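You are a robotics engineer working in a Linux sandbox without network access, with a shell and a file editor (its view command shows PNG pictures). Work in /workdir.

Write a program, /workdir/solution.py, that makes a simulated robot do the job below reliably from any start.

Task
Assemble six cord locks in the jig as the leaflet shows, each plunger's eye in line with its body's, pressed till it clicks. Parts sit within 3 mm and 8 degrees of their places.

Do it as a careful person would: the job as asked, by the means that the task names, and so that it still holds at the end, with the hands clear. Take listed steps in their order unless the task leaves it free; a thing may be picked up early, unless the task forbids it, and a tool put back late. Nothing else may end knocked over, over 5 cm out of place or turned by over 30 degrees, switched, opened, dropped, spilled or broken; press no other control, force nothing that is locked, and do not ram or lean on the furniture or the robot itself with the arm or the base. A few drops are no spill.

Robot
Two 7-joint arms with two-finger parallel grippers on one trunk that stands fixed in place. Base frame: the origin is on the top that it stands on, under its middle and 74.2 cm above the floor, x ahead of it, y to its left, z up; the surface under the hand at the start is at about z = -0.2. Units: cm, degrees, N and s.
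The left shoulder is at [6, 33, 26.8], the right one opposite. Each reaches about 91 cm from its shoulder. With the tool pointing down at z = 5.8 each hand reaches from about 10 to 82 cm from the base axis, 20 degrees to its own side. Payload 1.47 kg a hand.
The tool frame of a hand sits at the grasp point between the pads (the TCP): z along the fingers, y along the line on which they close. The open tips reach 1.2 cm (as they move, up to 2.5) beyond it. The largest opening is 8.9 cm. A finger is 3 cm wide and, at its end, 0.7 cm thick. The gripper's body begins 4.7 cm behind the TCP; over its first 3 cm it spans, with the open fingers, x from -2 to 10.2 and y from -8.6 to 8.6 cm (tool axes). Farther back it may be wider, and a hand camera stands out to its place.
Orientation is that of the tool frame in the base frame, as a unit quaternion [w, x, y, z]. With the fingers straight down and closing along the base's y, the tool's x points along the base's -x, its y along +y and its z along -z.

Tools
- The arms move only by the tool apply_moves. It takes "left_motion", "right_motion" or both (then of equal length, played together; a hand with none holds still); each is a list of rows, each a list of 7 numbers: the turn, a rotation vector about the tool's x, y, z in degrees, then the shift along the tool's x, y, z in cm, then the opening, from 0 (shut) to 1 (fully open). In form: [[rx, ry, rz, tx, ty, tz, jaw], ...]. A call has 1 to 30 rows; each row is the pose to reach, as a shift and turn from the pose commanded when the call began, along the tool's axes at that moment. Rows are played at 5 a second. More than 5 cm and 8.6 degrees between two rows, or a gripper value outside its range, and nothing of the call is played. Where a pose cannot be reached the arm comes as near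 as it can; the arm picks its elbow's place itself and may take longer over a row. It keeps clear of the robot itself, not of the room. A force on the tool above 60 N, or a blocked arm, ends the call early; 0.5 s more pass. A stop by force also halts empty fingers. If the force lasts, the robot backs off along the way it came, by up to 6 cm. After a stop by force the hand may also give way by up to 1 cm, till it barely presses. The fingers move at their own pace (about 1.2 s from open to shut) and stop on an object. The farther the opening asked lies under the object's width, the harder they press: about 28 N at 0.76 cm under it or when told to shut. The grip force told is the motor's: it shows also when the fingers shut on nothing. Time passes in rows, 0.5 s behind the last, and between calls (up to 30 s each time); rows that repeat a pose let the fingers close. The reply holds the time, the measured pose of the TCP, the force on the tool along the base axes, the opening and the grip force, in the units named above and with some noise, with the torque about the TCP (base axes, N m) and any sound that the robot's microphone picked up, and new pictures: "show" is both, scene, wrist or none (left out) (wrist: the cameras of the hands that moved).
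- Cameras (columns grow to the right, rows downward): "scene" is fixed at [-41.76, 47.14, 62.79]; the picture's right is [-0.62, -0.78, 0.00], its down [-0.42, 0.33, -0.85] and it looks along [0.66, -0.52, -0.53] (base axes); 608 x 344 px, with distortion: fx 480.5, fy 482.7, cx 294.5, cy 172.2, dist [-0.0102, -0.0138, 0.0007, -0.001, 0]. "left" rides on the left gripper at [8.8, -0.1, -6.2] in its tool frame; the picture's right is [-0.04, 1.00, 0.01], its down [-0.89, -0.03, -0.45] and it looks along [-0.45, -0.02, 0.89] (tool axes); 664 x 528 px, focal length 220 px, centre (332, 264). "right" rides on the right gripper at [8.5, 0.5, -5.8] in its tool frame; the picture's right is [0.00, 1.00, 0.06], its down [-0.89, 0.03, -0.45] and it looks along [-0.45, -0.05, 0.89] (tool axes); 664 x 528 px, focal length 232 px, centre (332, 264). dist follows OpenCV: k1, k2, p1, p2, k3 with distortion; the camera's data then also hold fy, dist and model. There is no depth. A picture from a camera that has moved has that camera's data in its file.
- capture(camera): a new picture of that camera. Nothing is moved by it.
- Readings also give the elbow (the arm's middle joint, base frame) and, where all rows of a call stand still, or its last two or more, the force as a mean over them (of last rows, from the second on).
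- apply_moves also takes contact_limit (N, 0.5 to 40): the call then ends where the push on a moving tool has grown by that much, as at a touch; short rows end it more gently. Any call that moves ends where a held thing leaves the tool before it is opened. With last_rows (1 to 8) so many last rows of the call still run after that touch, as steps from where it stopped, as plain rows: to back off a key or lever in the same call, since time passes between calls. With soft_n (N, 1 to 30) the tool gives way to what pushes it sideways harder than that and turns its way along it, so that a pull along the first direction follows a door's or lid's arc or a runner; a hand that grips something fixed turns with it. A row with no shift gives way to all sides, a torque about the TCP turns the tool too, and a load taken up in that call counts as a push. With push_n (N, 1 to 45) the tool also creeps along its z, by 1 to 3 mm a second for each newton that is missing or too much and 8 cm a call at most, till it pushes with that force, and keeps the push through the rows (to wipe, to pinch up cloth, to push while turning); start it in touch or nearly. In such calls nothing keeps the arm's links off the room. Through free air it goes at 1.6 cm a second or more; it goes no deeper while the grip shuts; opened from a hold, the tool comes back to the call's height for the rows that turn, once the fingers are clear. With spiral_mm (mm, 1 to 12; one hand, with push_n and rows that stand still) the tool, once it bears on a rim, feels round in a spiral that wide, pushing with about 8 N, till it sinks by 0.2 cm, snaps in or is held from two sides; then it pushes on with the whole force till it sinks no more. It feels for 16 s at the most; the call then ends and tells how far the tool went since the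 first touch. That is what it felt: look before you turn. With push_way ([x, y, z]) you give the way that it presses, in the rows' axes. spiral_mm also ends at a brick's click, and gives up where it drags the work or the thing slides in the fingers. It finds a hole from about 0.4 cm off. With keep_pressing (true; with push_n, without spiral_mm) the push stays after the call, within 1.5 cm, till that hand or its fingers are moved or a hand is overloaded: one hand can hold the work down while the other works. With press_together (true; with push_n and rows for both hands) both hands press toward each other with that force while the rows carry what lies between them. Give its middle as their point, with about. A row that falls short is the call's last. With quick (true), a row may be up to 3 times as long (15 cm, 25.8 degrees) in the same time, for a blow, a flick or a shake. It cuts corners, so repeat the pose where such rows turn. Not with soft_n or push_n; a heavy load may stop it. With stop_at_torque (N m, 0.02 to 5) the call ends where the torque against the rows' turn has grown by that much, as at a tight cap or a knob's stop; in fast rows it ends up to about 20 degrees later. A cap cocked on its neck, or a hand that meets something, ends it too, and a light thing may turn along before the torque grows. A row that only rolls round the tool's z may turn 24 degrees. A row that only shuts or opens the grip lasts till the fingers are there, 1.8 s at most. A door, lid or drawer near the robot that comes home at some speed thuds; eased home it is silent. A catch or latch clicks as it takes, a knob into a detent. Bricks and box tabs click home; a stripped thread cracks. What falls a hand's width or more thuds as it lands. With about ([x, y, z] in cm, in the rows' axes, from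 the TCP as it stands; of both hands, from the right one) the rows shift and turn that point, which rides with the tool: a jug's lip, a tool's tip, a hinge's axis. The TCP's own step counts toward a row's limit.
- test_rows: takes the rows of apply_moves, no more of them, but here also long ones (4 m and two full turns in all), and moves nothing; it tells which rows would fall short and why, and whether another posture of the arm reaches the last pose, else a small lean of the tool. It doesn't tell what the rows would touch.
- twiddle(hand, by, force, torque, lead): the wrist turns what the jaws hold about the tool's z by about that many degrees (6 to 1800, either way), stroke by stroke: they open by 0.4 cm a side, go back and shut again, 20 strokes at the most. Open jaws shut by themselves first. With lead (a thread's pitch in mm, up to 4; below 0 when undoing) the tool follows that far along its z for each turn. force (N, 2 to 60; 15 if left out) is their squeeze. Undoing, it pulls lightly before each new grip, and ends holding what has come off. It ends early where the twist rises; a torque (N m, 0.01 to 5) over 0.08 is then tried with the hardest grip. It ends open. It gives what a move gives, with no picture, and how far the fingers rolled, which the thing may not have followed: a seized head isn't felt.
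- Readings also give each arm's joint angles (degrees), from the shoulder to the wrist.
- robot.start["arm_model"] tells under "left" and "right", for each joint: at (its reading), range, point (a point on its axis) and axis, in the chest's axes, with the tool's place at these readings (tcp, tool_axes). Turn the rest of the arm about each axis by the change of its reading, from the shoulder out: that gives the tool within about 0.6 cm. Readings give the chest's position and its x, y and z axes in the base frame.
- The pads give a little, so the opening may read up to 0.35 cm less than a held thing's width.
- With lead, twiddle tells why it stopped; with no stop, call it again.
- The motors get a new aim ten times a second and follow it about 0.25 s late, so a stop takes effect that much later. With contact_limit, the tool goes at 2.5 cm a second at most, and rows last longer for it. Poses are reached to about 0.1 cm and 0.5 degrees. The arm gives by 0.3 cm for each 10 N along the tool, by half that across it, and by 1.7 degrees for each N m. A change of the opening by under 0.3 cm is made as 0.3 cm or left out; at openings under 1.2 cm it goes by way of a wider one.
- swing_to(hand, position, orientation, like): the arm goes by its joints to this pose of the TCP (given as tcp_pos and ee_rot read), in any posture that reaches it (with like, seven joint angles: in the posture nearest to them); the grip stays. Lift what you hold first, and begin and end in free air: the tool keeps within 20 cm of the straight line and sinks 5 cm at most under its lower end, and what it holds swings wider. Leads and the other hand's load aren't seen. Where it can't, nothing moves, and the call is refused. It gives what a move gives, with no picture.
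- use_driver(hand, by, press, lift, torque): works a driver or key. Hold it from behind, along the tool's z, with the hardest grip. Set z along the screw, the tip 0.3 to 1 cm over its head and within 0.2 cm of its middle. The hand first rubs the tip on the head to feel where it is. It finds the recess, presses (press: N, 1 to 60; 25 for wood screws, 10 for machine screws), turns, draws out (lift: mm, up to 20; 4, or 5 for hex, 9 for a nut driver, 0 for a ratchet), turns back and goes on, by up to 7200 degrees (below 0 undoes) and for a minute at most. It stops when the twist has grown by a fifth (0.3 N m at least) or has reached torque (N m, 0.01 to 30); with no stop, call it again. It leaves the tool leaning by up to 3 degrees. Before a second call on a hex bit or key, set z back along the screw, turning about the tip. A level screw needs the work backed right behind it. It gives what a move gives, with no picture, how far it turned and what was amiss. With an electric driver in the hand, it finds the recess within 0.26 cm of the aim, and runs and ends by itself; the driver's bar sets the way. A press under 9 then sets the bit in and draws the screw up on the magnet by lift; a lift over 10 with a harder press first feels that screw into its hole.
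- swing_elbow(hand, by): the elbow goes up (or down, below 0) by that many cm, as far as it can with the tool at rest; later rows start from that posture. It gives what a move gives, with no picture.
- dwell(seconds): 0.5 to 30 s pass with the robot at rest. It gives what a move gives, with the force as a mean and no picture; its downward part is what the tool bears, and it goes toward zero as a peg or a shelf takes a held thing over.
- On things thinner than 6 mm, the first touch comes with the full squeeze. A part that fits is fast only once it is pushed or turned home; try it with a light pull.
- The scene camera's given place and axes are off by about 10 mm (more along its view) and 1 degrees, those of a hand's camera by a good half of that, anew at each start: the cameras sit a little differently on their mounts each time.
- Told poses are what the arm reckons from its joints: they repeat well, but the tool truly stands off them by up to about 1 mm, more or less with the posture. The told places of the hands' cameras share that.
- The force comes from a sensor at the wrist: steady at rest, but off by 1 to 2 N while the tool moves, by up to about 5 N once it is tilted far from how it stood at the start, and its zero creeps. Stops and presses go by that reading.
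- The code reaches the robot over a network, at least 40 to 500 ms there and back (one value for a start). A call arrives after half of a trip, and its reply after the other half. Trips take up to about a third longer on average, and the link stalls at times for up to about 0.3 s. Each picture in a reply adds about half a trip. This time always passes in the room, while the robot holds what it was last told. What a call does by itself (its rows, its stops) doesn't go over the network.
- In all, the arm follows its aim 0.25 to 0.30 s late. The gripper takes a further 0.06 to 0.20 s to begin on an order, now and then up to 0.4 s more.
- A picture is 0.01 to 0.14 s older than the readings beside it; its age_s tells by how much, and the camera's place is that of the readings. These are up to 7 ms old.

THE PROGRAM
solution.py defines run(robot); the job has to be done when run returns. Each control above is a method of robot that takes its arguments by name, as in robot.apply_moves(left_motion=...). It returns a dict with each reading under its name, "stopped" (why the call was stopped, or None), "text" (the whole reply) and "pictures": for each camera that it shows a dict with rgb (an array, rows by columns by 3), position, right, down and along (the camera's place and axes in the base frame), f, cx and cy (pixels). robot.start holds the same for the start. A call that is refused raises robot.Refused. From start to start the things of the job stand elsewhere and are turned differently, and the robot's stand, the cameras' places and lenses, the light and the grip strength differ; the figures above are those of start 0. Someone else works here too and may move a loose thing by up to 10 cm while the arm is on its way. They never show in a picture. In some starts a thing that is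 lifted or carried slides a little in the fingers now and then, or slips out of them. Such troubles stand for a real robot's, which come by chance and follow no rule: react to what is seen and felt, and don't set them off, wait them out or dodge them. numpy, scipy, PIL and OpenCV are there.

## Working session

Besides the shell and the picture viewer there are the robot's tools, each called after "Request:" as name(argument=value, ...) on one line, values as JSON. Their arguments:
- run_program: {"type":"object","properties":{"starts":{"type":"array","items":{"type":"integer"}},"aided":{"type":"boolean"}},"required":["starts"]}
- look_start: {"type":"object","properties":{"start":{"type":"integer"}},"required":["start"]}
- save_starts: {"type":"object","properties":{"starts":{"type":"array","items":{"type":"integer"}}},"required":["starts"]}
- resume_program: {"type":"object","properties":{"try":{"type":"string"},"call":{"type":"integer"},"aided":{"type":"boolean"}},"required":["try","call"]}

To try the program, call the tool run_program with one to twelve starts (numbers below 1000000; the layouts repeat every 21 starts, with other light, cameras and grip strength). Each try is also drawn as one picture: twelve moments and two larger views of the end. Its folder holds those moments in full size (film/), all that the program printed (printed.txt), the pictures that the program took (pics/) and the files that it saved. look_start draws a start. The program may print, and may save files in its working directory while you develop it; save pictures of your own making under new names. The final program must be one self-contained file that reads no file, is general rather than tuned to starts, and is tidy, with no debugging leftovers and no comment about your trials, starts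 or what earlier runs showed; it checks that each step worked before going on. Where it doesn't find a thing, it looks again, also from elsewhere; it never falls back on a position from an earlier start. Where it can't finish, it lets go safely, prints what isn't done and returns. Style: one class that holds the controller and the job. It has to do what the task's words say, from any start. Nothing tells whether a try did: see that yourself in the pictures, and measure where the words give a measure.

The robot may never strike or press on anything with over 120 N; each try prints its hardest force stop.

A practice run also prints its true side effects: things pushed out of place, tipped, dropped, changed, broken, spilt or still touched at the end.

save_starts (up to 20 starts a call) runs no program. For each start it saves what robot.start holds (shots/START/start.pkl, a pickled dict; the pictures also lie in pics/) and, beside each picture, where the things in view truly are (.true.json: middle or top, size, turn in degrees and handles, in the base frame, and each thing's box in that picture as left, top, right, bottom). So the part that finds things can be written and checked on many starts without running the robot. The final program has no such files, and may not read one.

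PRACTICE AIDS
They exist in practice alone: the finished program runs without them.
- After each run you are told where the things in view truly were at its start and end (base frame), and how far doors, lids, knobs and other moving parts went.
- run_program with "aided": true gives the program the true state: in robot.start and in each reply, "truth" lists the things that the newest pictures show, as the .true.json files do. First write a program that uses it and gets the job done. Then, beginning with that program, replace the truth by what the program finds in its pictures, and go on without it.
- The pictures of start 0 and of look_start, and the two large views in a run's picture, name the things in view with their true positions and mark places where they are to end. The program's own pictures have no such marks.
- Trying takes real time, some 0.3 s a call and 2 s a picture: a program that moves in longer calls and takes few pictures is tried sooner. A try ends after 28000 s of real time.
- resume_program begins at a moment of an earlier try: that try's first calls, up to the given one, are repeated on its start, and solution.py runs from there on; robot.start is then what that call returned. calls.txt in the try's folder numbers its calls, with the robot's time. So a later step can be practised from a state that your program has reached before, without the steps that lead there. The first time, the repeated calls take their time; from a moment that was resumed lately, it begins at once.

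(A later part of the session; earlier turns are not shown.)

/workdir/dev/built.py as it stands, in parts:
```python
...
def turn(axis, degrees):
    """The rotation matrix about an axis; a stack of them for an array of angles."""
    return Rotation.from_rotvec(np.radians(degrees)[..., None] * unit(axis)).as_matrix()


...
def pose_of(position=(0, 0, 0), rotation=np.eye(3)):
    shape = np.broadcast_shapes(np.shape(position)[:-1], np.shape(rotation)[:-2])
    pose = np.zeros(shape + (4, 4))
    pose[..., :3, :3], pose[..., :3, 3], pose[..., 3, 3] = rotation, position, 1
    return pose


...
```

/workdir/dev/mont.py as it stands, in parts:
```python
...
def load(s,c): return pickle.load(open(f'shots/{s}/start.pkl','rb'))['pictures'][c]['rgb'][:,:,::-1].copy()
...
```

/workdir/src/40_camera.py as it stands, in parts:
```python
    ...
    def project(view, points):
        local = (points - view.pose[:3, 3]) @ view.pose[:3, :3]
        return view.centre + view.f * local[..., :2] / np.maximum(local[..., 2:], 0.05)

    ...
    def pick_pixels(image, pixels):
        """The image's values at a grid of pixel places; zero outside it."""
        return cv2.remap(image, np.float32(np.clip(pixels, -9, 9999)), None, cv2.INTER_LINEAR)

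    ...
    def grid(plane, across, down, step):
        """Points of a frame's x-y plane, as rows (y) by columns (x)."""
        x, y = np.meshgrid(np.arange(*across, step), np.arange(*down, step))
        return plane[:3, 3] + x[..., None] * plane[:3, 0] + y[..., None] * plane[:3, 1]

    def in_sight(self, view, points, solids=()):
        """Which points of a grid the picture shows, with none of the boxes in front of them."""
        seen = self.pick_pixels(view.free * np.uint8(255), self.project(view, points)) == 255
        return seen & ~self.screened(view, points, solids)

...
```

```bash
cd /workdir && cat src/40_camera.py dev/harness.py dev/common.py dev/stub1.py dev/m.py dev/layouts.py
```

```text
    # --------------------------------------------------------------- cameras

    @staticmethod
    def told_camera(picture):
        axes = np.transpose([picture["right"], picture["down"], picture["along"]])
        return pose_of(picture["position"], Rotation.from_matrix(axes).as_matrix())

    def make_view(self, arm, picture):
        view = Record(arm=arm, rgb=np.ascontiguousarray(picture["rgb"], np.uint8), f=picture["f"],
                      centre=np.array([picture["cx"], picture["cy"]]) - 0.5,
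                      told=self.told_camera(picture), tool=self.told_pose(arm),
                      joints=self.joints(arm), gap=self.reply[arm.hand + "_finger_gap"], marks=None)
        self.locate_view(view)
        return view

    def locate_view(self, view):
        """Work out where a picture was truly taken, and what the hand hides of it."""
        arm = view.arm
        view.pose = self.sag(arm, view.joints, arm.errors) @ view.told @ small_pose(arm.errors[:6])
        tool = view.pose @ np.linalg.inv(arm.mount)
        inner, tip = view.gap / 2, self.tip_reach(view.gap)
        outlines = [[(2.4, y, z) for y in (-5.3, 5.3) for z in (-4.6, -7.5)]]
        for side in (1, -1):
            outlines += [[(1.6, side * (inner + y), tip - z) for y, z in corners] for corners in (
                ((-0.1, -0.1), (0.8, -0.1), (1.4, 4), (-0.1, 4)),
                ((-0.1, 4), (2, 3.8), (5.3, 7), (0, 7.5), (-1.5, 6)))]
        view.free = np.ones(view.rgb.shape[:2], np.uint8)
        for outline in outlines:
            corners = placed(tool, np.r_[outline, np.multiply(outline, [-1, 1, 1])])
            cv2.fillConvexPoly(view.free, cv2.convexHull(np.int32(self.project(view, corners))), 0)

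    def look(self, arm):
        """A picture from a hand that has come to rest."""
        self.play(arm, [arm.aim], show="wrist")
        return self.make_view(arm, self.reply["pictures"][arm.hand])

    @staticmethod
    def project(view, points):
        local = (points - view.pose[:3, 3]) @ view.pose[:3, :3]
        return view.centre + view.f * local[..., :2] / np.maximum(local[..., 2:], 0.05)

    @staticmethod
    def pick_pixels(image, pixels):
        """The image's values at a grid of pixel places; zero outside it."""
        return cv2.remap(image, np.float32(np.clip(pixels, -9, 9999)), None, cv2.INTER_LINEAR)

    @staticmethod
    def grid(plane, across, down, step):
        """Points of a frame's x-y plane, as rows (y) by columns (x)."""
        x, y = np.meshgrid(np.arange(*across, step), np.arange(*down, step))
        return plane[:3, 3] + x[..., None] * plane[:3, 0] + y[..., None] * plane[:3, 1]

    def in_sight(self, view, points, solids=()):
        """Which points of a grid the picture shows, with none of the boxes in front of them."""
        seen = self.pick_pixels(view.free * np.uint8(255), self.project(view, points)) == 255
        return seen & ~self.screened(view, points, solids)

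    @staticmethod
    def screened(view, points, solids):
        hidden = np.zeros(points.shape[:-1], bool)
        for solid in solids:
            eye = (view.pose[:3, 3] - solid.pose[:3, 3]) @ solid.pose[:3, :3]
            rays = (points - view.pose[:3, 3]) @ solid.pose[:3, :3] + 1e-9
            enter, leave = 0.0, 1.0
            for i in range(3):
                a, b = (solid.half[i] - eye[i]) / rays[..., i], (-solid.half[i] - eye[i]) / rays[..., i]
                enter, leave = np.maximum(enter, np.minimum(a, b)), np.minimum(leave, np.maximum(a, b))
            hidden |= enter < leave
        return hidden

    def match_new_views(self):
        """Pair up the landmarks of each new picture with those of the earlier ones."""
        finder, matcher = cv2.SIFT_create(1200, 3, 0.015, 10, 1.6, True), cv2.BFMatcher()
        for j, view in enumerate(self.views):
            if view.marks is not None:
                continue
            marks, view.looks = finder.detectAndCompute(
                cv2.cvtColor(view.rgb, cv2.COLOR_RGB2GRAY), cv2.erode(view.free, np.ones((9, 9))))
            view.marks = (np.reshape([mark.pt for mark in marks], (-1, 2)) - view.centre) / view.f
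            for i, earlier in enumerate(self.views[:j]):
                if min(len(earlier.marks), len(view.marks)) < 10:
                    continue
                pairs = np.reshape([[i, j, *earlier.marks[a.queryIdx], *view.marks[a.trainIdx]]
                                    for a, b in matcher.knnMatch(earlier.looks, view.looks, k=2)
                                    if a.distance < 0.75 * b.distance], (-1, 6))
                moved = np.linalg.norm(pairs[:, 2:4] - pairs[:, 4:], axis=1) > 0.02
                self.matches = np.r_[self.matches, pairs[moved]]

    @staticmethod
    def cross_rays(cameras, matches):
        """For matched landmarks: how far the rays miss (pixels), where they meet, if that is sound."""
        first, second = (cameras[matches[:, k].astype(int)] for k in (0, 1))
        a, b = (np.einsum("nij,nj->ni", camera[:, :3, :2], marks) + camera[:, :3, 2]
                for camera, marks in ((first, matches[:, 2:4]), (second, matches[:, 4:])))
        base, normal = second[:, :3, 3] - first[:, :3, 3], np.cross(a, b)
        slopes = [np.einsum("nji,nj->ni", camera[:, :3, :2], np.cross(base, ray))
                  for camera, ray in ((first, b), (second, a))]
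        miss = 240 * np.sum(normal * base, 1) / (np.linalg.norm(np.hstack(slopes), axis=1) + 1e-9)
        depths = np.array([np.sum(np.cross(base, ray) * normal, 1) for ray in (b, a)])
        depths /= np.sum(normal ** 2, 1) + 1e-12
        sound = np.all((depths > 6) & (depths < 90), 0) & (np.sum(unit(a) * unit(b), 1) < 0.99)
        return miss, first[:, :3, 3] + a * depths[0][:, None], sound

    def calibrate(self):
        """Find the errors of the camera mounts and joint readings; return the landmarks' places."""
        self.match_new_views()
        arms = list(self.arms.values())
        told = np.array([view.told for view in self.views])
        joints = np.array([view.joints for view in self.views])
        owned = [np.array([view.arm is arm for view in self.views]) for arm in arms]
        spread = np.tile([1.0] * 3 + [0.7] * 3 + [0.015] * 6, 2)

        def cameras(errors):
            poses = told.copy()
            for arm, mine, own in zip(arms, owned, errors.reshape(2, 12)):
                poses[mine] = self.sag(arm, joints[mine], own) @ told[mine] @ small_pose(own[:6])
            return poses

        errors = np.concatenate([arm.errors for arm in arms])
        miss, _, sound = self.cross_rays(cameras(errors), self.matches)
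        matches = self.matches[sound & (np.abs(miss) < 30)]
        for tolerance in np.geomspace(8, 0.1, 20).clip(0.35):
            miss = self.cross_rays(cameras(errors), matches)[0]
            weight = 1 / np.sqrt(tolerance ** 2 + miss ** 2)
            slopes = np.transpose([(self.cross_rays(cameras(errors + step), matches)[0] - miss) * 1e4
                                   for step in 1e-4 * np.eye(24)])
            errors = errors - np.linalg.lstsq(np.r_[slopes * weight[:, None], np.diag(1 / spread)],
                                              np.r_[miss * weight, errors / spread], rcond=None)[0]
        for arm, own in zip(arms, errors.reshape(2, 12)):
            mounts = np.array([np.linalg.inv(v.tool) @ v.told for v in self.views if v.arm is arm])
            mean = Rotation.from_matrix(mounts[:, :3, :3]).mean().as_matrix()
            arm.errors, arm.mount = own, pose_of(mounts[:, :3, 3].mean(0), mean) @ small_pose(own[:6])
        for view in self.views:
            self.locate_view(view)
        miss, points, sound = self.cross_rays(cameras(errors), matches)
        return points[sound & (np.abs(miss) < 1)]

exec(open('/workdir/dev/common.py').read())
_src=''.join(open(f).read() for f in sorted(glob.glob('/workdir/src/*.py')))
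open('/workdir/dev/built.py','w').write(_src)
sys.path.insert(0,'/workdir/dev')
from built import *
def old_views(J,V):
    out=[]
    for v in V:
        h=v['hand']; q=np.roll(Rotation.from_matrix(v['tool'][:3,:3]).as_quat(),1)
        J.reply=dict(J.reply); J.reply.update({h+'_tcp_pos':v['tool'][:3,3],h+'_ee_rot':q,h+'_joint angles':v['q'],h+'_finger_gap':v.get('gap',8.89)})
        w=J.make_view(J.arms[h],v['pic']); w.truth=v.get('truth'); w.tag=v.get('tag'); out.append(w)
    return out
import sys,pickle,time,glob,os
exec(open('/workdir/src/00_head.py').read()); exec(open('/workdir/src/05_util.py').read())
np.set_printoptions(precision=3,suppress=True,linewidth=170)
def told(p): return pose_of(p['position'],Rotation.from_matrix(np.transpose([p['right'],p['down'],p['along']])).as_matrix())
def proj(C,f,P):
    d=(P-C[:3,3])@C[:3,:3]; return d[...,:2]/np.maximum(d[...,2:],1e-3)*f+[332,264]
def ortho(img,C,f,plane,half,res):
    a,b=np.meshgrid(np.arange(-half[0],half[0],res),np.arange(-half[1],half[1],res))
    uv=proj(C,f,plane[:3,3]+a[...,None]*plane[:3,0]+b[...,None]*plane[:3,1]).astype('f4')
    return cv2.remap(img,uv[...,0]-.5,uv[...,1]-.5,cv2.INTER_CUBIC),uv
def grid(ims,cols,name='a'):
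    ims=[i if i.ndim==3 else np.dstack([i]*3) for i in ims]
    H=max(i.shape[0] for i in ims); W=max(i.shape[1] for i in ims)
    ims=[cv2.copyMakeBorder(np.clip(i,0,255).astype('u1'),0,H-i.shape[0]+2,0,W-i.shape[1]+2,0) for i in ims]
    while len(ims)%cols: ims.append(np.zeros_like(ims[0]))
    cv2.imwrite(f'/workdir/pics/{name}.png',np.vstack([np.hstack(ims[i:i+cols]) for i in range(0,len(ims),cols)])[:,:,::-1])
    @staticmethod
    def told_camera(picture):
        axes = np.transpose([picture["right"], picture["down"], picture["along"]])
        return pose_of(picture["position"], Rotation.from_matrix(axes).as_matrix())
    def furniture(self):
        return [box(pose_of([0,0,self.table-50]),[300,300,50]), box(pose_of([54,0,12],turn(Y,35)),[2,100,16])]
    def part_boxes(self): return []
#!/usr/bin/env python3
"""m.py out cols scale [-r] [-c x0,y0,x1,y1] files[:x0,y0,x1,y1]..."""
import sys,cv2,numpy as np,os
a=sys.argv[1:]; out,cols,sc=a[0],int(a[1]),float(a[2]); a=a[3:]; rot=False; crop=None
while a[0][0]=='-':
    if a[0]=='-r': rot=True; a=a[1:]
    elif a[0]=='-c': crop=list(map(int,a[1].split(','))); a=a[2:]
ims=[]
for f in a:
    c=crop
    if ':' in f: f,c=f.split(':'); c=list(map(int,c.split(',')))
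    im=cv2.imread(f)
    if c: im=im[c[1]:c[3],c[0]:c[2]]
    if rot: im=im[::-1,::-1]
    im=cv2.resize(im,None,fx=sc,fy=sc,interpolation=cv2.INTER_CUBIC if sc>1 else cv2.INTER_AREA)
    cv2.putText(im,os.path.basename(f)[:-4],(3,14),0,0.5,(0,255,0),1); ims.append(im)
H=max(i.shape[0] for i in ims); W=max(i.shape[1] for i in ims)
ims=[cv2.copyMakeBorder(i,0,H-i.shape[0],0,W-i.shape[1],0) for i in ims]
while len(ims)%cols: ims.append(np.zeros_like(ims[0]))
cv2.imwrite(out,np.vstack([np.hstack(ims[i:i+cols]) for i in range(0,len(ims),cols)]))
import json,glob,pickle
import numpy as np
for s in range(21):
    things={}
    for f in glob.glob(f'shots/{s}/pics/*.true.json'):
        for t in json.load(open(f))['things']:
            things[(t['name'],tuple(t['centre']))]=t
    if not things: continue
    st=pickle.load(open(f'shots/{s}/start.pkl','rb'))
    print('start',s,len(things), 'scene',st['pictures']['scene']['position'],st['pictures']['scene']['f'],st['pictures']['scene']['rgb'].shape,'f',st['pictures']['left']['f'],st['pictures']['right']['f'],st['pictures']['left']['rgb'].shape, [k for k in st['pictures']['left']])
    for n in sorted(set(k[0] for k in things)):
        ts=[t for k,t in things.items() if k[0]==n]
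        print('  ',n,len(ts),ts[0]['size'],ts[0]['foot_top_z'],' '.join(f"({t['centre'][0]},{t['centre'][1]},{t['centre'][2]} y{t['yaw']:.0f} t{t['tilt']})" for t in ts))
```

View /workdir/start0/pics/000_scene.png

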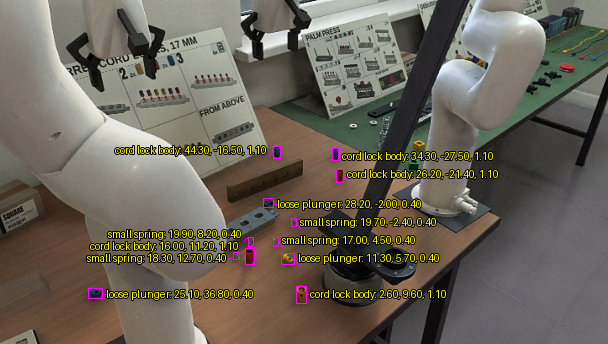

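```bash
cd /workdir && sed -n '/def furniture/,$p' solution.py; ls runs/007_start0 runs/004_start0/pics; cat shots/0/pics/000_left.true.json | head -60
```

```text
    def furniture(self):
        return [box(pose_of([0,0,self.table-50]),[300,300,50]), box(pose_of([54,0,12],turn(Y,35)),[2,100,16])]
    def part_boxes(self): return []

def run(robot):
    import pickle
    J=CordLockJob(robot); out=[]
    c=np.array([24.5,9,1.])
    J.furniture=lambda: [box(pose_of([0,0,-46]),[300,300,50]), box(pose_of([54,0,12],turn(Y,35)),[2,100,16])]
    def shot(a,pose,tag):
        ok=J.travel(a,pose)
        if not ok: print('fail',a.hand,tag,pose[:3,3],J.joints(a),J.reply['stopped']); return
        J.play(a,[a.aim]); o=robot.capture(camera=a.hand)
        out.append(dict(hand=a.hand,pic=o['pictures'][a.hand],tool=J.tool_pose(a),q=J.joints(a),truth=o['truth'],tag=tag))
    for h,sg in (('left',1),('right',-1)):
        a=J.arms[h]
        for y in (0,45,90,135,180,225): shot(a,pose_of(c+[0,0,8],turn(Z,sg*y)@POINTING_DOWN),'spin')
        for y,t in ((180,25),(90,25),(90,-20),(0,25),(0,-20)):
            R=turn(Z,sg*y)@turn(Y,t)@POINTING_DOWN; shot(a,pose_of(c-R@[2,0,9],R),'tilt')
        for t in (25,-25):
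            R=turn(X,t)@POINTING_DOWN; shot(a,pose_of(c-R@[2,0,10],R),'roll')
        for d in ([8,-6,6],[8,6,6],[8,0,18]): shot(a,pose_of(c+d,POINTING_DOWN),'shift')
        for p,y,t in (([42,3,20],0,-10),([42,-6,18],0,-10),([42,12,18],0,-10),([36,3,14],0,-30),([38,3,24],60,-30),([38,3,24],120,-30),([34,3,18],180,-55)):
            shot(a,pose_of(p,turn(Y,t)@turn(Z,sg*y)@POINTING_DOWN),'leaf')
    pickle.dump((robot.start,out),open('views.pkl','wb'))
runs/004_start0/pics:
000_left.json
000_left.png
000_right.json
000_right.png
000_scene.json
000_scene.png
005_left.json
005_left.png
007_left.json
007_left.png
009_left.json
009_left.png
012_left.json
012_left.png
014_left.json
014_left.png
016_left.json
016_left.png
019_left.json
019_left.png
022_left.json
022_left.png
026_left.json
026_left.png
031_right.json
031_right.png

runs/007_start0:
calls.txt
film
film.png
pics
printed.txt
solution.py
views.pkl
{"time_s": 0.0, "things": [{"name": "cord lock body", "centre": [34.3, -27.5, 1.1], "size": [1.7, 1.5, 2.6], "yaw": -164.0, "tilt": 0, "foot_top_z": [-0.2, 2.3], "box": [24, 172, 55, 185]}, {"name": "small spring", "centre": [26.9, 27.7, 0.4], "size": [1.0, 1.0, 1.3], "yaw": 83.0, "tilt": 0, "foot_top_z": [-0.2, 1.1], "box": [392, 95, 401, 105]}, {"name": "cord lock body", "centre": [16.0, 11.2, 1.1], "size": [1.7, 1.5, 2.6], "yaw": 127.0, "tilt": 0, "foot_top_z": [-0.2, 2.3], "box": [257, 0, 271, 8]}, {"name": "small spring", "centre": [19.7, -2.4, 0.4], "size": [1.0, 1.0, 1.3], "yaw": 29.0, "tilt": 0, "foot_top_z": [-0.2, 1.1], "box": [155, 38, 170, 52]}, {"name": "small spring", "centre": [19.9, 8.2, 0.4], "size": [1.0, 1.0, 1.3], "yaw": 125.0, "tilt": 0, "foot_top_z": [-0.2, 1.1], "box": [239, 34, 251, 48]}, {"name": "cord lock body", "centre": [2.6, 9.6, 1.1], "size":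 [1.7, 1.5, 2.6], "yaw": 50.0, "tilt": 0, "foot_top_z": [-0.2, 2.3]}, {"name": "small spring", "centre": [18.3, 12.7, 0.4], "size": [1.0, 1.0, 1.3], "yaw": 54.0, "tilt": 0, "foot_top_z": [-0.2, 1.1], "box": [273, 13, 283, 29]}, {"name": "cord lock body", "centre": [44.3, -16.5, 1.1], "size": [1.7, 1.5, 2.6], "yaw": 9.0, "tilt": 0, "foot_top_z": [-0.2, 2.3], "box": [125, 229, 146, 243]}, {"name": "small spring", "centre": [41.4, 13.8, 0.4], "size": [1.0, 1.0, 1.3], "yaw": -4.0, "tilt": 0, "foot_top_z": [-0.2, 1.1]}, {"name": "cord lock body", "centre": [26.2, -21.4, 1.1], "size": [1.7, 1.5, 2.6], "yaw": 176.0, "tilt": 0, "foot_top_z": [-0.2, 2.3], "box": [27, 105, 61, 123]}, {"name": "small spring", "centre": [17.0, 4.5, 0.4], "size": [1.0, 1.0, 1.3], "yaw": -68.0, "tilt": 0, "foot_top_z": [-0.2, 1.1], "box": [203, 2, 216, 19]}, {"name": "loose plunger", "centre": [28.2, -2.0, 0.4], "size": [1.7, 1.5, 2.0], "yaw": 179.0, "tilt": 81, "foot_top_z": [-0.4, 1.3], "box": [178, 117, 197, 131]}, {"name": "loose plunger", "centre": [18.0, 30.5, 0.4], "size": [1.7, 1.5, 2.0], "yaw": 150.0, "tilt": 81, "foot_top_z": [-0.4, 1.3], "box": [417, 0, 438, 21]}, {"name": "loose plunger", "centre": [11.3, 5.7, 0.4], "size": [1.7, 1.5, 2.0], "yaw": 107.0, "tilt": 81, "foot_top_z": [-0.4, 1.3]}, {"name": "loose plunger", "centre": [33.0, 8.1, 0.4], "size": [1.7, 1.5, 2.0], "yaw": 128.0, "tilt": 81, "foot_top_z": [-0.4, 1.3], "box": [256, 150, 272, 166]}, {"name": "loose plunger", "centre": [25.1, 36.8, 0.4], "size": [1.7, 1.5, 2.0], "yaw": 139.0, "tilt": 81, "foot_top_z": [-0.4, 1.3], "box": [459, 70, 478, 91]}]}
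```

```bash
cd /workdir && python3 dev/m.py pics/a.png 3 0.9 runs/004_start0/pics/0{05,07,09,12,14,16}_left.png && cat > dev/t8.py <<'E'
exec(open('/workdir/dev/harness.py').read())
J,L=pickle.load(open('dev/J0.pkl','rb'))
for i,v in enumerate(J.views): print(i,v.arm.hand,v.tag,v.pose[:3,3],v.pose[:3,2],v.f)
E
python3 dev/t8.py
```

```text
0 left spin [15.624  8.691 16.803] [ 0.444 -0.03  -0.895] 220.4
1 left spin [18.53   2.39  16.788] [ 0.336  0.293 -0.895] 220.4
2 left spin [24.966  0.058 16.801] [ 0.03   0.445 -0.895] 220.4
3 left spin [31.184  2.895 16.75 ] [-0.295  0.335 -0.895] 220.4
4 left spin [33.564  9.414 16.724] [-0.445  0.027 -0.895] 220.4
5 left spin [30.683 15.593 16.778] [-0.334 -0.297 -0.894] 220.4
6 left tilt [23.81   9.383 19.082] [-0.028  0.029 -0.999] 220.4
7 left tilt [24.905  9.83  19.151] [ 0.031  0.025 -0.999] 220.4
8 left tilt [24.952 -3.309 14.347] [ 0.03   0.724 -0.689] 220.4
9 left tilt [25.306  8.7   19.113] [ 0.027 -0.032 -0.999] 220.4
10 left tilt [12.256  8.654 14.391] [ 0.724 -0.032 -0.689] 220.4
11 left roll [17.626  1.145 16.912] [ 0.444  0.352 -0.824] 220.4
12 left roll [17.565 16.163 17.25 ] [ 0.45  -0.403 -0.797] 220.4
13 left shift [23.624  2.607 14.766] [ 0.447 -0.027 -0.894] 220.4
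14 left shift [23.608 14.63  14.738] [ 0.448 -0.03  -0.894] 220.4
15 left shift [23.562  8.687 26.786] [ 0.448 -0.03  -0.894] 220.4
16 left leaf [31.915  2.632 26.141] [ 0.592 -0.027 -0.806] 220.4
17 left leaf [31.892 -6.371 24.139] [ 0.591 -0.027 -0.806] 220.4
18 left leaf [31.888 11.639 24.122] [ 0.593 -0.029 -0.805] 220.4
19 left leaf [24.412  2.547 16.305] [ 0.832 -0.028 -0.554] 220.4
20 left leaf [30.548 -4.939 28.676] [ 0.662  0.373 -0.65 ] 220.4
21 left leaf [38.313 -4.586 33.153] [ 0.28   0.401 -0.872] 220.4
22 left leaf [32.753  3.302 29.812] [ 0.478  0.034 -0.878] 220.4
23 right spin [15.297  9.156 14.59 ] [ 0.449 -0.047 -0.892] 232.0
24 right spin [18.129 15.605 14.652] [ 0.282 -0.35  -0.893] 232.0
25 right spin [24.717 18.155 14.663] [-0.048 -0.445 -0.894] 232.0
26 right spin [31.059 15.383 14.672] [-0.347 -0.281 -0.895] 232.0
27 right spin [33.664  8.804 14.639] [-0.446  0.05  -0.893] 232.0
28 right spin [30.882  2.376 14.691] [-0.284  0.35  -0.893] 232.0
29 right tilt [24.74   8.851 17.331] [-0.026  0.05  -0.998] 232.0
30 right tilt [24.655  9.33  17.339] [-0.047 -0.027 -0.999] 232.0
31 right tilt [24.684 20.777 12.369] [-0.049 -0.724 -0.688] 232.0
32 right tilt [24.153  9.126 17.335] [ 0.031 -0.047 -0.998] 232.0
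33 right tilt [12.764  9.211 12.411] [ 0.722 -0.049 -0.69 ] 232.0
34 right roll [17.296  2.568 15.303] [ 0.447  0.333 -0.83 ] 232.0
35 right roll [17.308 15.81  15.164] [ 0.445 -0.419 -0.792] 232.0
36 right shift [23.31   3.13  12.648] [ 0.451 -0.048 -0.891] 232.0
37 right shift [23.259 15.151 12.652] [ 0.451 -0.045 -0.891] 232.0
38 right shift [23.309  9.136 24.67 ] [ 0.449 -0.046 -0.892] 232.0
39 right leaf [31.979  3.159 24.023] [ 0.596 -0.045 -0.802] 232.0
40 right leaf [31.96  -5.82  21.999] [ 0.596 -0.045 -0.802] 232.0
41 right leaf [31.937 12.19  21.988] [ 0.596 -0.045 -0.802] 232.0
42 right leaf [25.235  3.225 14.387] [ 0.832 -0.044 -0.553] 232.0
43 right leaf [31.314 11.019 26.666] [ 0.607 -0.408 -0.682] 232.0
44 right leaf [39.223 10.816 31.29 ] [ 0.221 -0.362 -0.906] 232.0
45 right leaf [34.607  2.84  28.796] [ 0.476  0.048 -0.878] 232.0
```

View /workdir/pics/a.png

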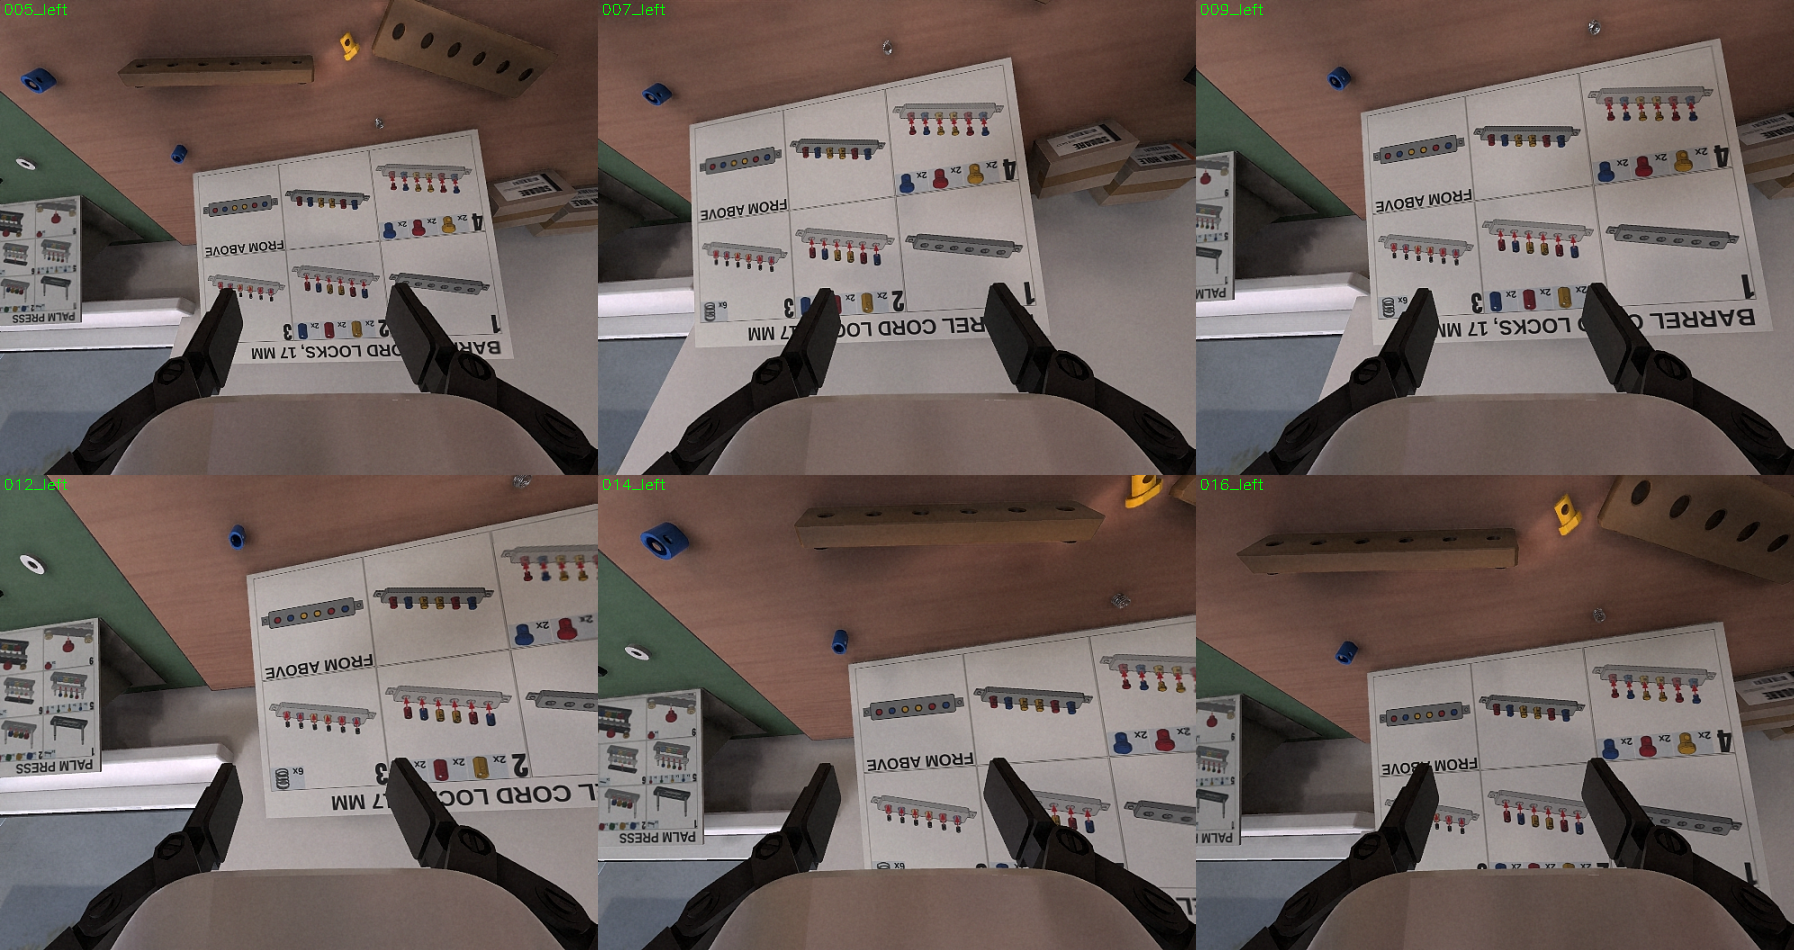

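```bash
cd /workdir && cat > dev/t8.py <<'E'
exec(open('/workdir/dev/harness.py').read())
ims=[]
for s,z in ((0,1.30),(9,1.18)):
    J,L=pickle.load(open(f'dev/J{s}.pkl','rb'))
    plane=pose_of([25,8,z],turn(Z,-90)@np.diag([1,-1,-1]))
    P=J.grid(plane,(-16,16),(-6,6),0.02)
    acc=0;w=0
    for v in J.views:
        if v.tag=='leaf': continue
        m=J.in_sight(v,P)[...,None]
        acc=acc+m*J.pick_pixels(v.rgb,J.project(v,P)).astype('f4'); w=w+m
    ims.append(acc/np.maximum(w,1)*1.5)
grid(ims,1)
E
python3 dev/t8.py
```

```text
(no output)
```

View /workdir/pics/a.png

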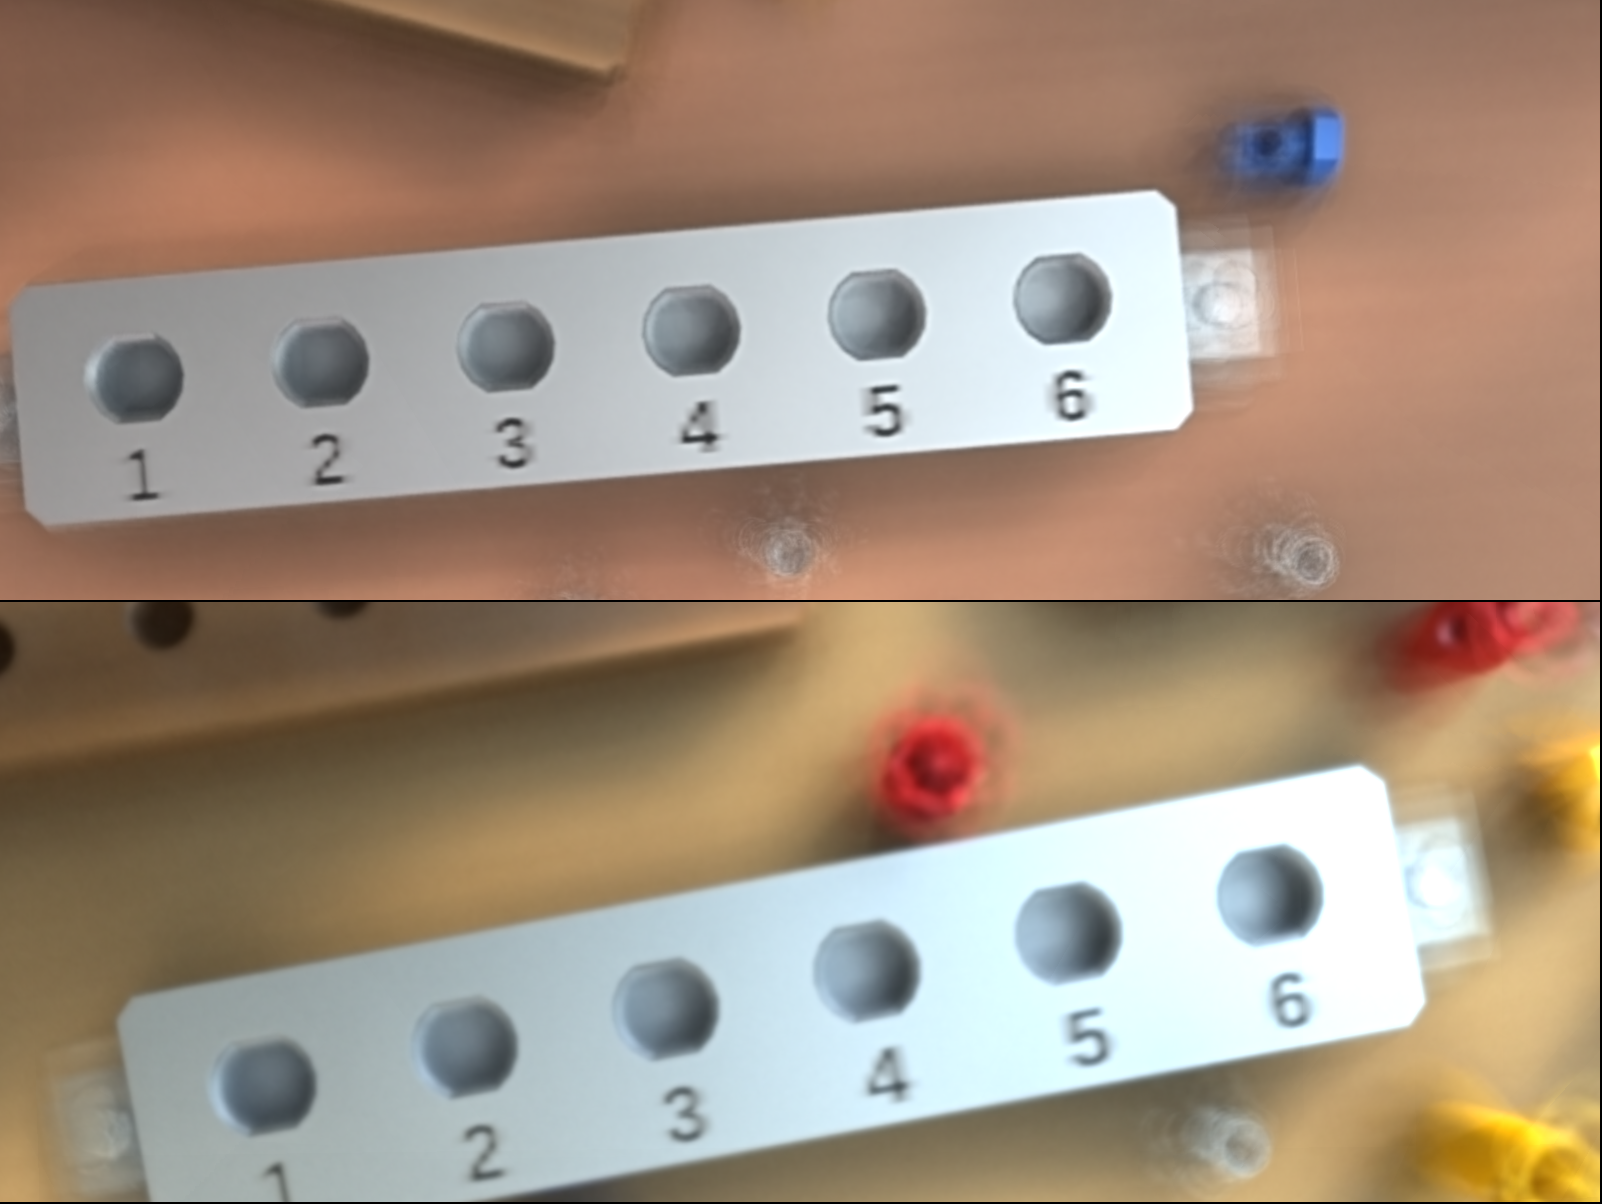

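```bash
cd /workdir && cat > dev/t8.py <<'E'
exec(open('/workdir/dev/harness.py').read())
ims=[]
for s in (0,9):
    J,L=pickle.load(open(f'dev/J{s}.pkl','rb'))
    T={(t['name'],tuple(t['centre'])):t for v in J.views for t in v.truth}
    for k,t in sorted(T.items()): print(s,t['name'],t['centre'],t['size'],t['yaw'],t['tilt'],t['foot_top_z'])
E
python3 dev/t8.py; python3 dev/m.py pics/a.png 2 1.3 runs/004_start0/pics/0{19,22,26}_left.png runs/004_start0/pics/031_right.png
```

```text
0 cord lock body [2.6, 9.6, 1.1] [1.7, 1.5, 2.6] 50.0 0 [-0.2, 2.3]
0 cord lock body [8.3, -6.9, 1.1] [1.7, 1.5, 2.6] -130.0 0 [-0.2, 2.3]
0 cord lock body [16.0, 11.2, 1.1] [1.7, 1.5, 2.6] 127.0 0 [-0.2, 2.3]
0 cord lock body [26.2, -21.4, 1.1] [1.7, 1.5, 2.6] 176.0 0 [-0.2, 2.3]
0 cord lock body [34.3, -27.5, 1.1] [1.7, 1.5, 2.6] -164.0 0 [-0.2, 2.3]
0 cord lock body [44.3, -16.5, 1.1] [1.7, 1.5, 2.6] 9.0 0 [-0.2, 2.3]
0 loose plunger [11.3, 5.7, 0.4] [1.7, 1.5, 2.0] 107.0 81 [-0.4, 1.3]
0 loose plunger [18.0, 30.5, 0.4] [1.7, 1.5, 2.0] 150.0 81 [-0.4, 1.3]
0 loose plunger [18.6, -12.6, 0.4] [1.7, 1.5, 2.0] 97.0 81 [-0.4, 1.3]
0 loose plunger [25.1, 36.8, 0.4] [1.7, 1.5, 2.0] 139.0 81 [-0.4, 1.3]
0 loose plunger [28.2, -2.0, 0.4] [1.7, 1.5, 2.0] 179.0 81 [-0.4, 1.3]
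0 loose plunger [33.0, 8.1, 0.4] [1.7, 1.5, 2.0] 128.0 81 [-0.4, 1.3]
0 small spring [17.0, 4.5, 0.4] [1.0, 1.0, 1.3] -68.0 0 [-0.2, 1.1]
0 small spring [18.3, 12.7, 0.4] [1.0, 1.0, 1.3] 54.0 0 [-0.2, 1.1]
0 small spring [19.7, -2.4, 0.4] [1.0, 1.0, 1.3] 29.0 0 [-0.2, 1.1]
0 small spring [19.9, 8.2, 0.4] [1.0, 1.0, 1.3] 125.0 0 [-0.2, 1.1]
0 small spring [26.9, 27.7, 0.4] [1.0, 1.0, 1.3] 83.0 0 [-0.2, 1.1]
0 small spring [41.4, 13.8, 0.4] [1.0, 1.0, 1.3] -4.0 0 [-0.2, 1.1]
0 spring rack [34.2, -5.9, 1.9] [20.2, 4.3, 1.4] -92.0 90 [-0.2, 4.1]
9 cord lock body [17.4, 12.9, 1.0] [1.8, 1.6, 2.8] -86.0 0 [-0.4, 2.4]
9 cord lock body [19.8, -6.1, 1.0] [1.8, 1.6, 2.8] 48.0 0 [-0.4, 2.4]
9 cord lock body [20.1, -29.5, 1.0] [1.8, 1.6, 2.8] 32.0 0 [-0.4, 2.4]
9 cord lock body [27.5, 5.5, 1.0] [1.8, 1.6, 2.8] 156.0 0 [-0.4, 2.4]
9 cord lock body [30.5, -5.5, 1.0] [1.8, 1.6, 2.8] 14.0 0 [-0.4, 2.4]
9 cord lock body [37.8, -23.8, 1.0] [1.8, 1.6, 2.8] -80.0 0 [-0.4, 2.4]
9 loose plunger [10.2, 4.0, 0.3] [1.8, 1.6, 2.2] 170.0 81 [-0.7, 1.3]
9 loose plunger [19.0, 30.1, 0.3] [1.8, 1.6, 2.2] 134.0 81 [-0.7, 1.3]
9 loose plunger [24.3, -11.7, 0.3] [1.8, 1.6, 2.2] -115.0 81 [-0.7, 1.3]
9 loose plunger [27.3, -8.5, 0.3] [1.8, 1.6, 2.2] -67.0 81 [-0.7, 1.3]
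9 loose plunger [41.0, 29.0, 0.3] [1.8, 1.6, 2.2] 133.0 81 [-0.7, 1.3]
9 small spring [20.0, -1.0, 0.3] [1.1, 1.1, 1.4] 3.0 0 [-0.4, 1.0]
9 small spring [27.8, -9.7, 0.3] [1.1, 1.1, 1.4] -148.0 0 [-0.4, 1.0]
9 small spring [31.2, -20.0, 0.3] [1.1, 1.1, 1.4] -20.0 0 [-0.4, 1.0]
9 small spring [31.4, -9.8, 0.3] [1.1, 1.1, 1.4] 29.0 0 [-0.4, 1.0]
9 small spring [35.6, 16.4, 0.3] [1.1, 1.1, 1.4] -133.0 0 [-0.4, 1.0]
9 small spring [41.5, 3.4, 0.3] [1.1, 1.1, 1.4] -135.0 0 [-0.4, 1.0]
```

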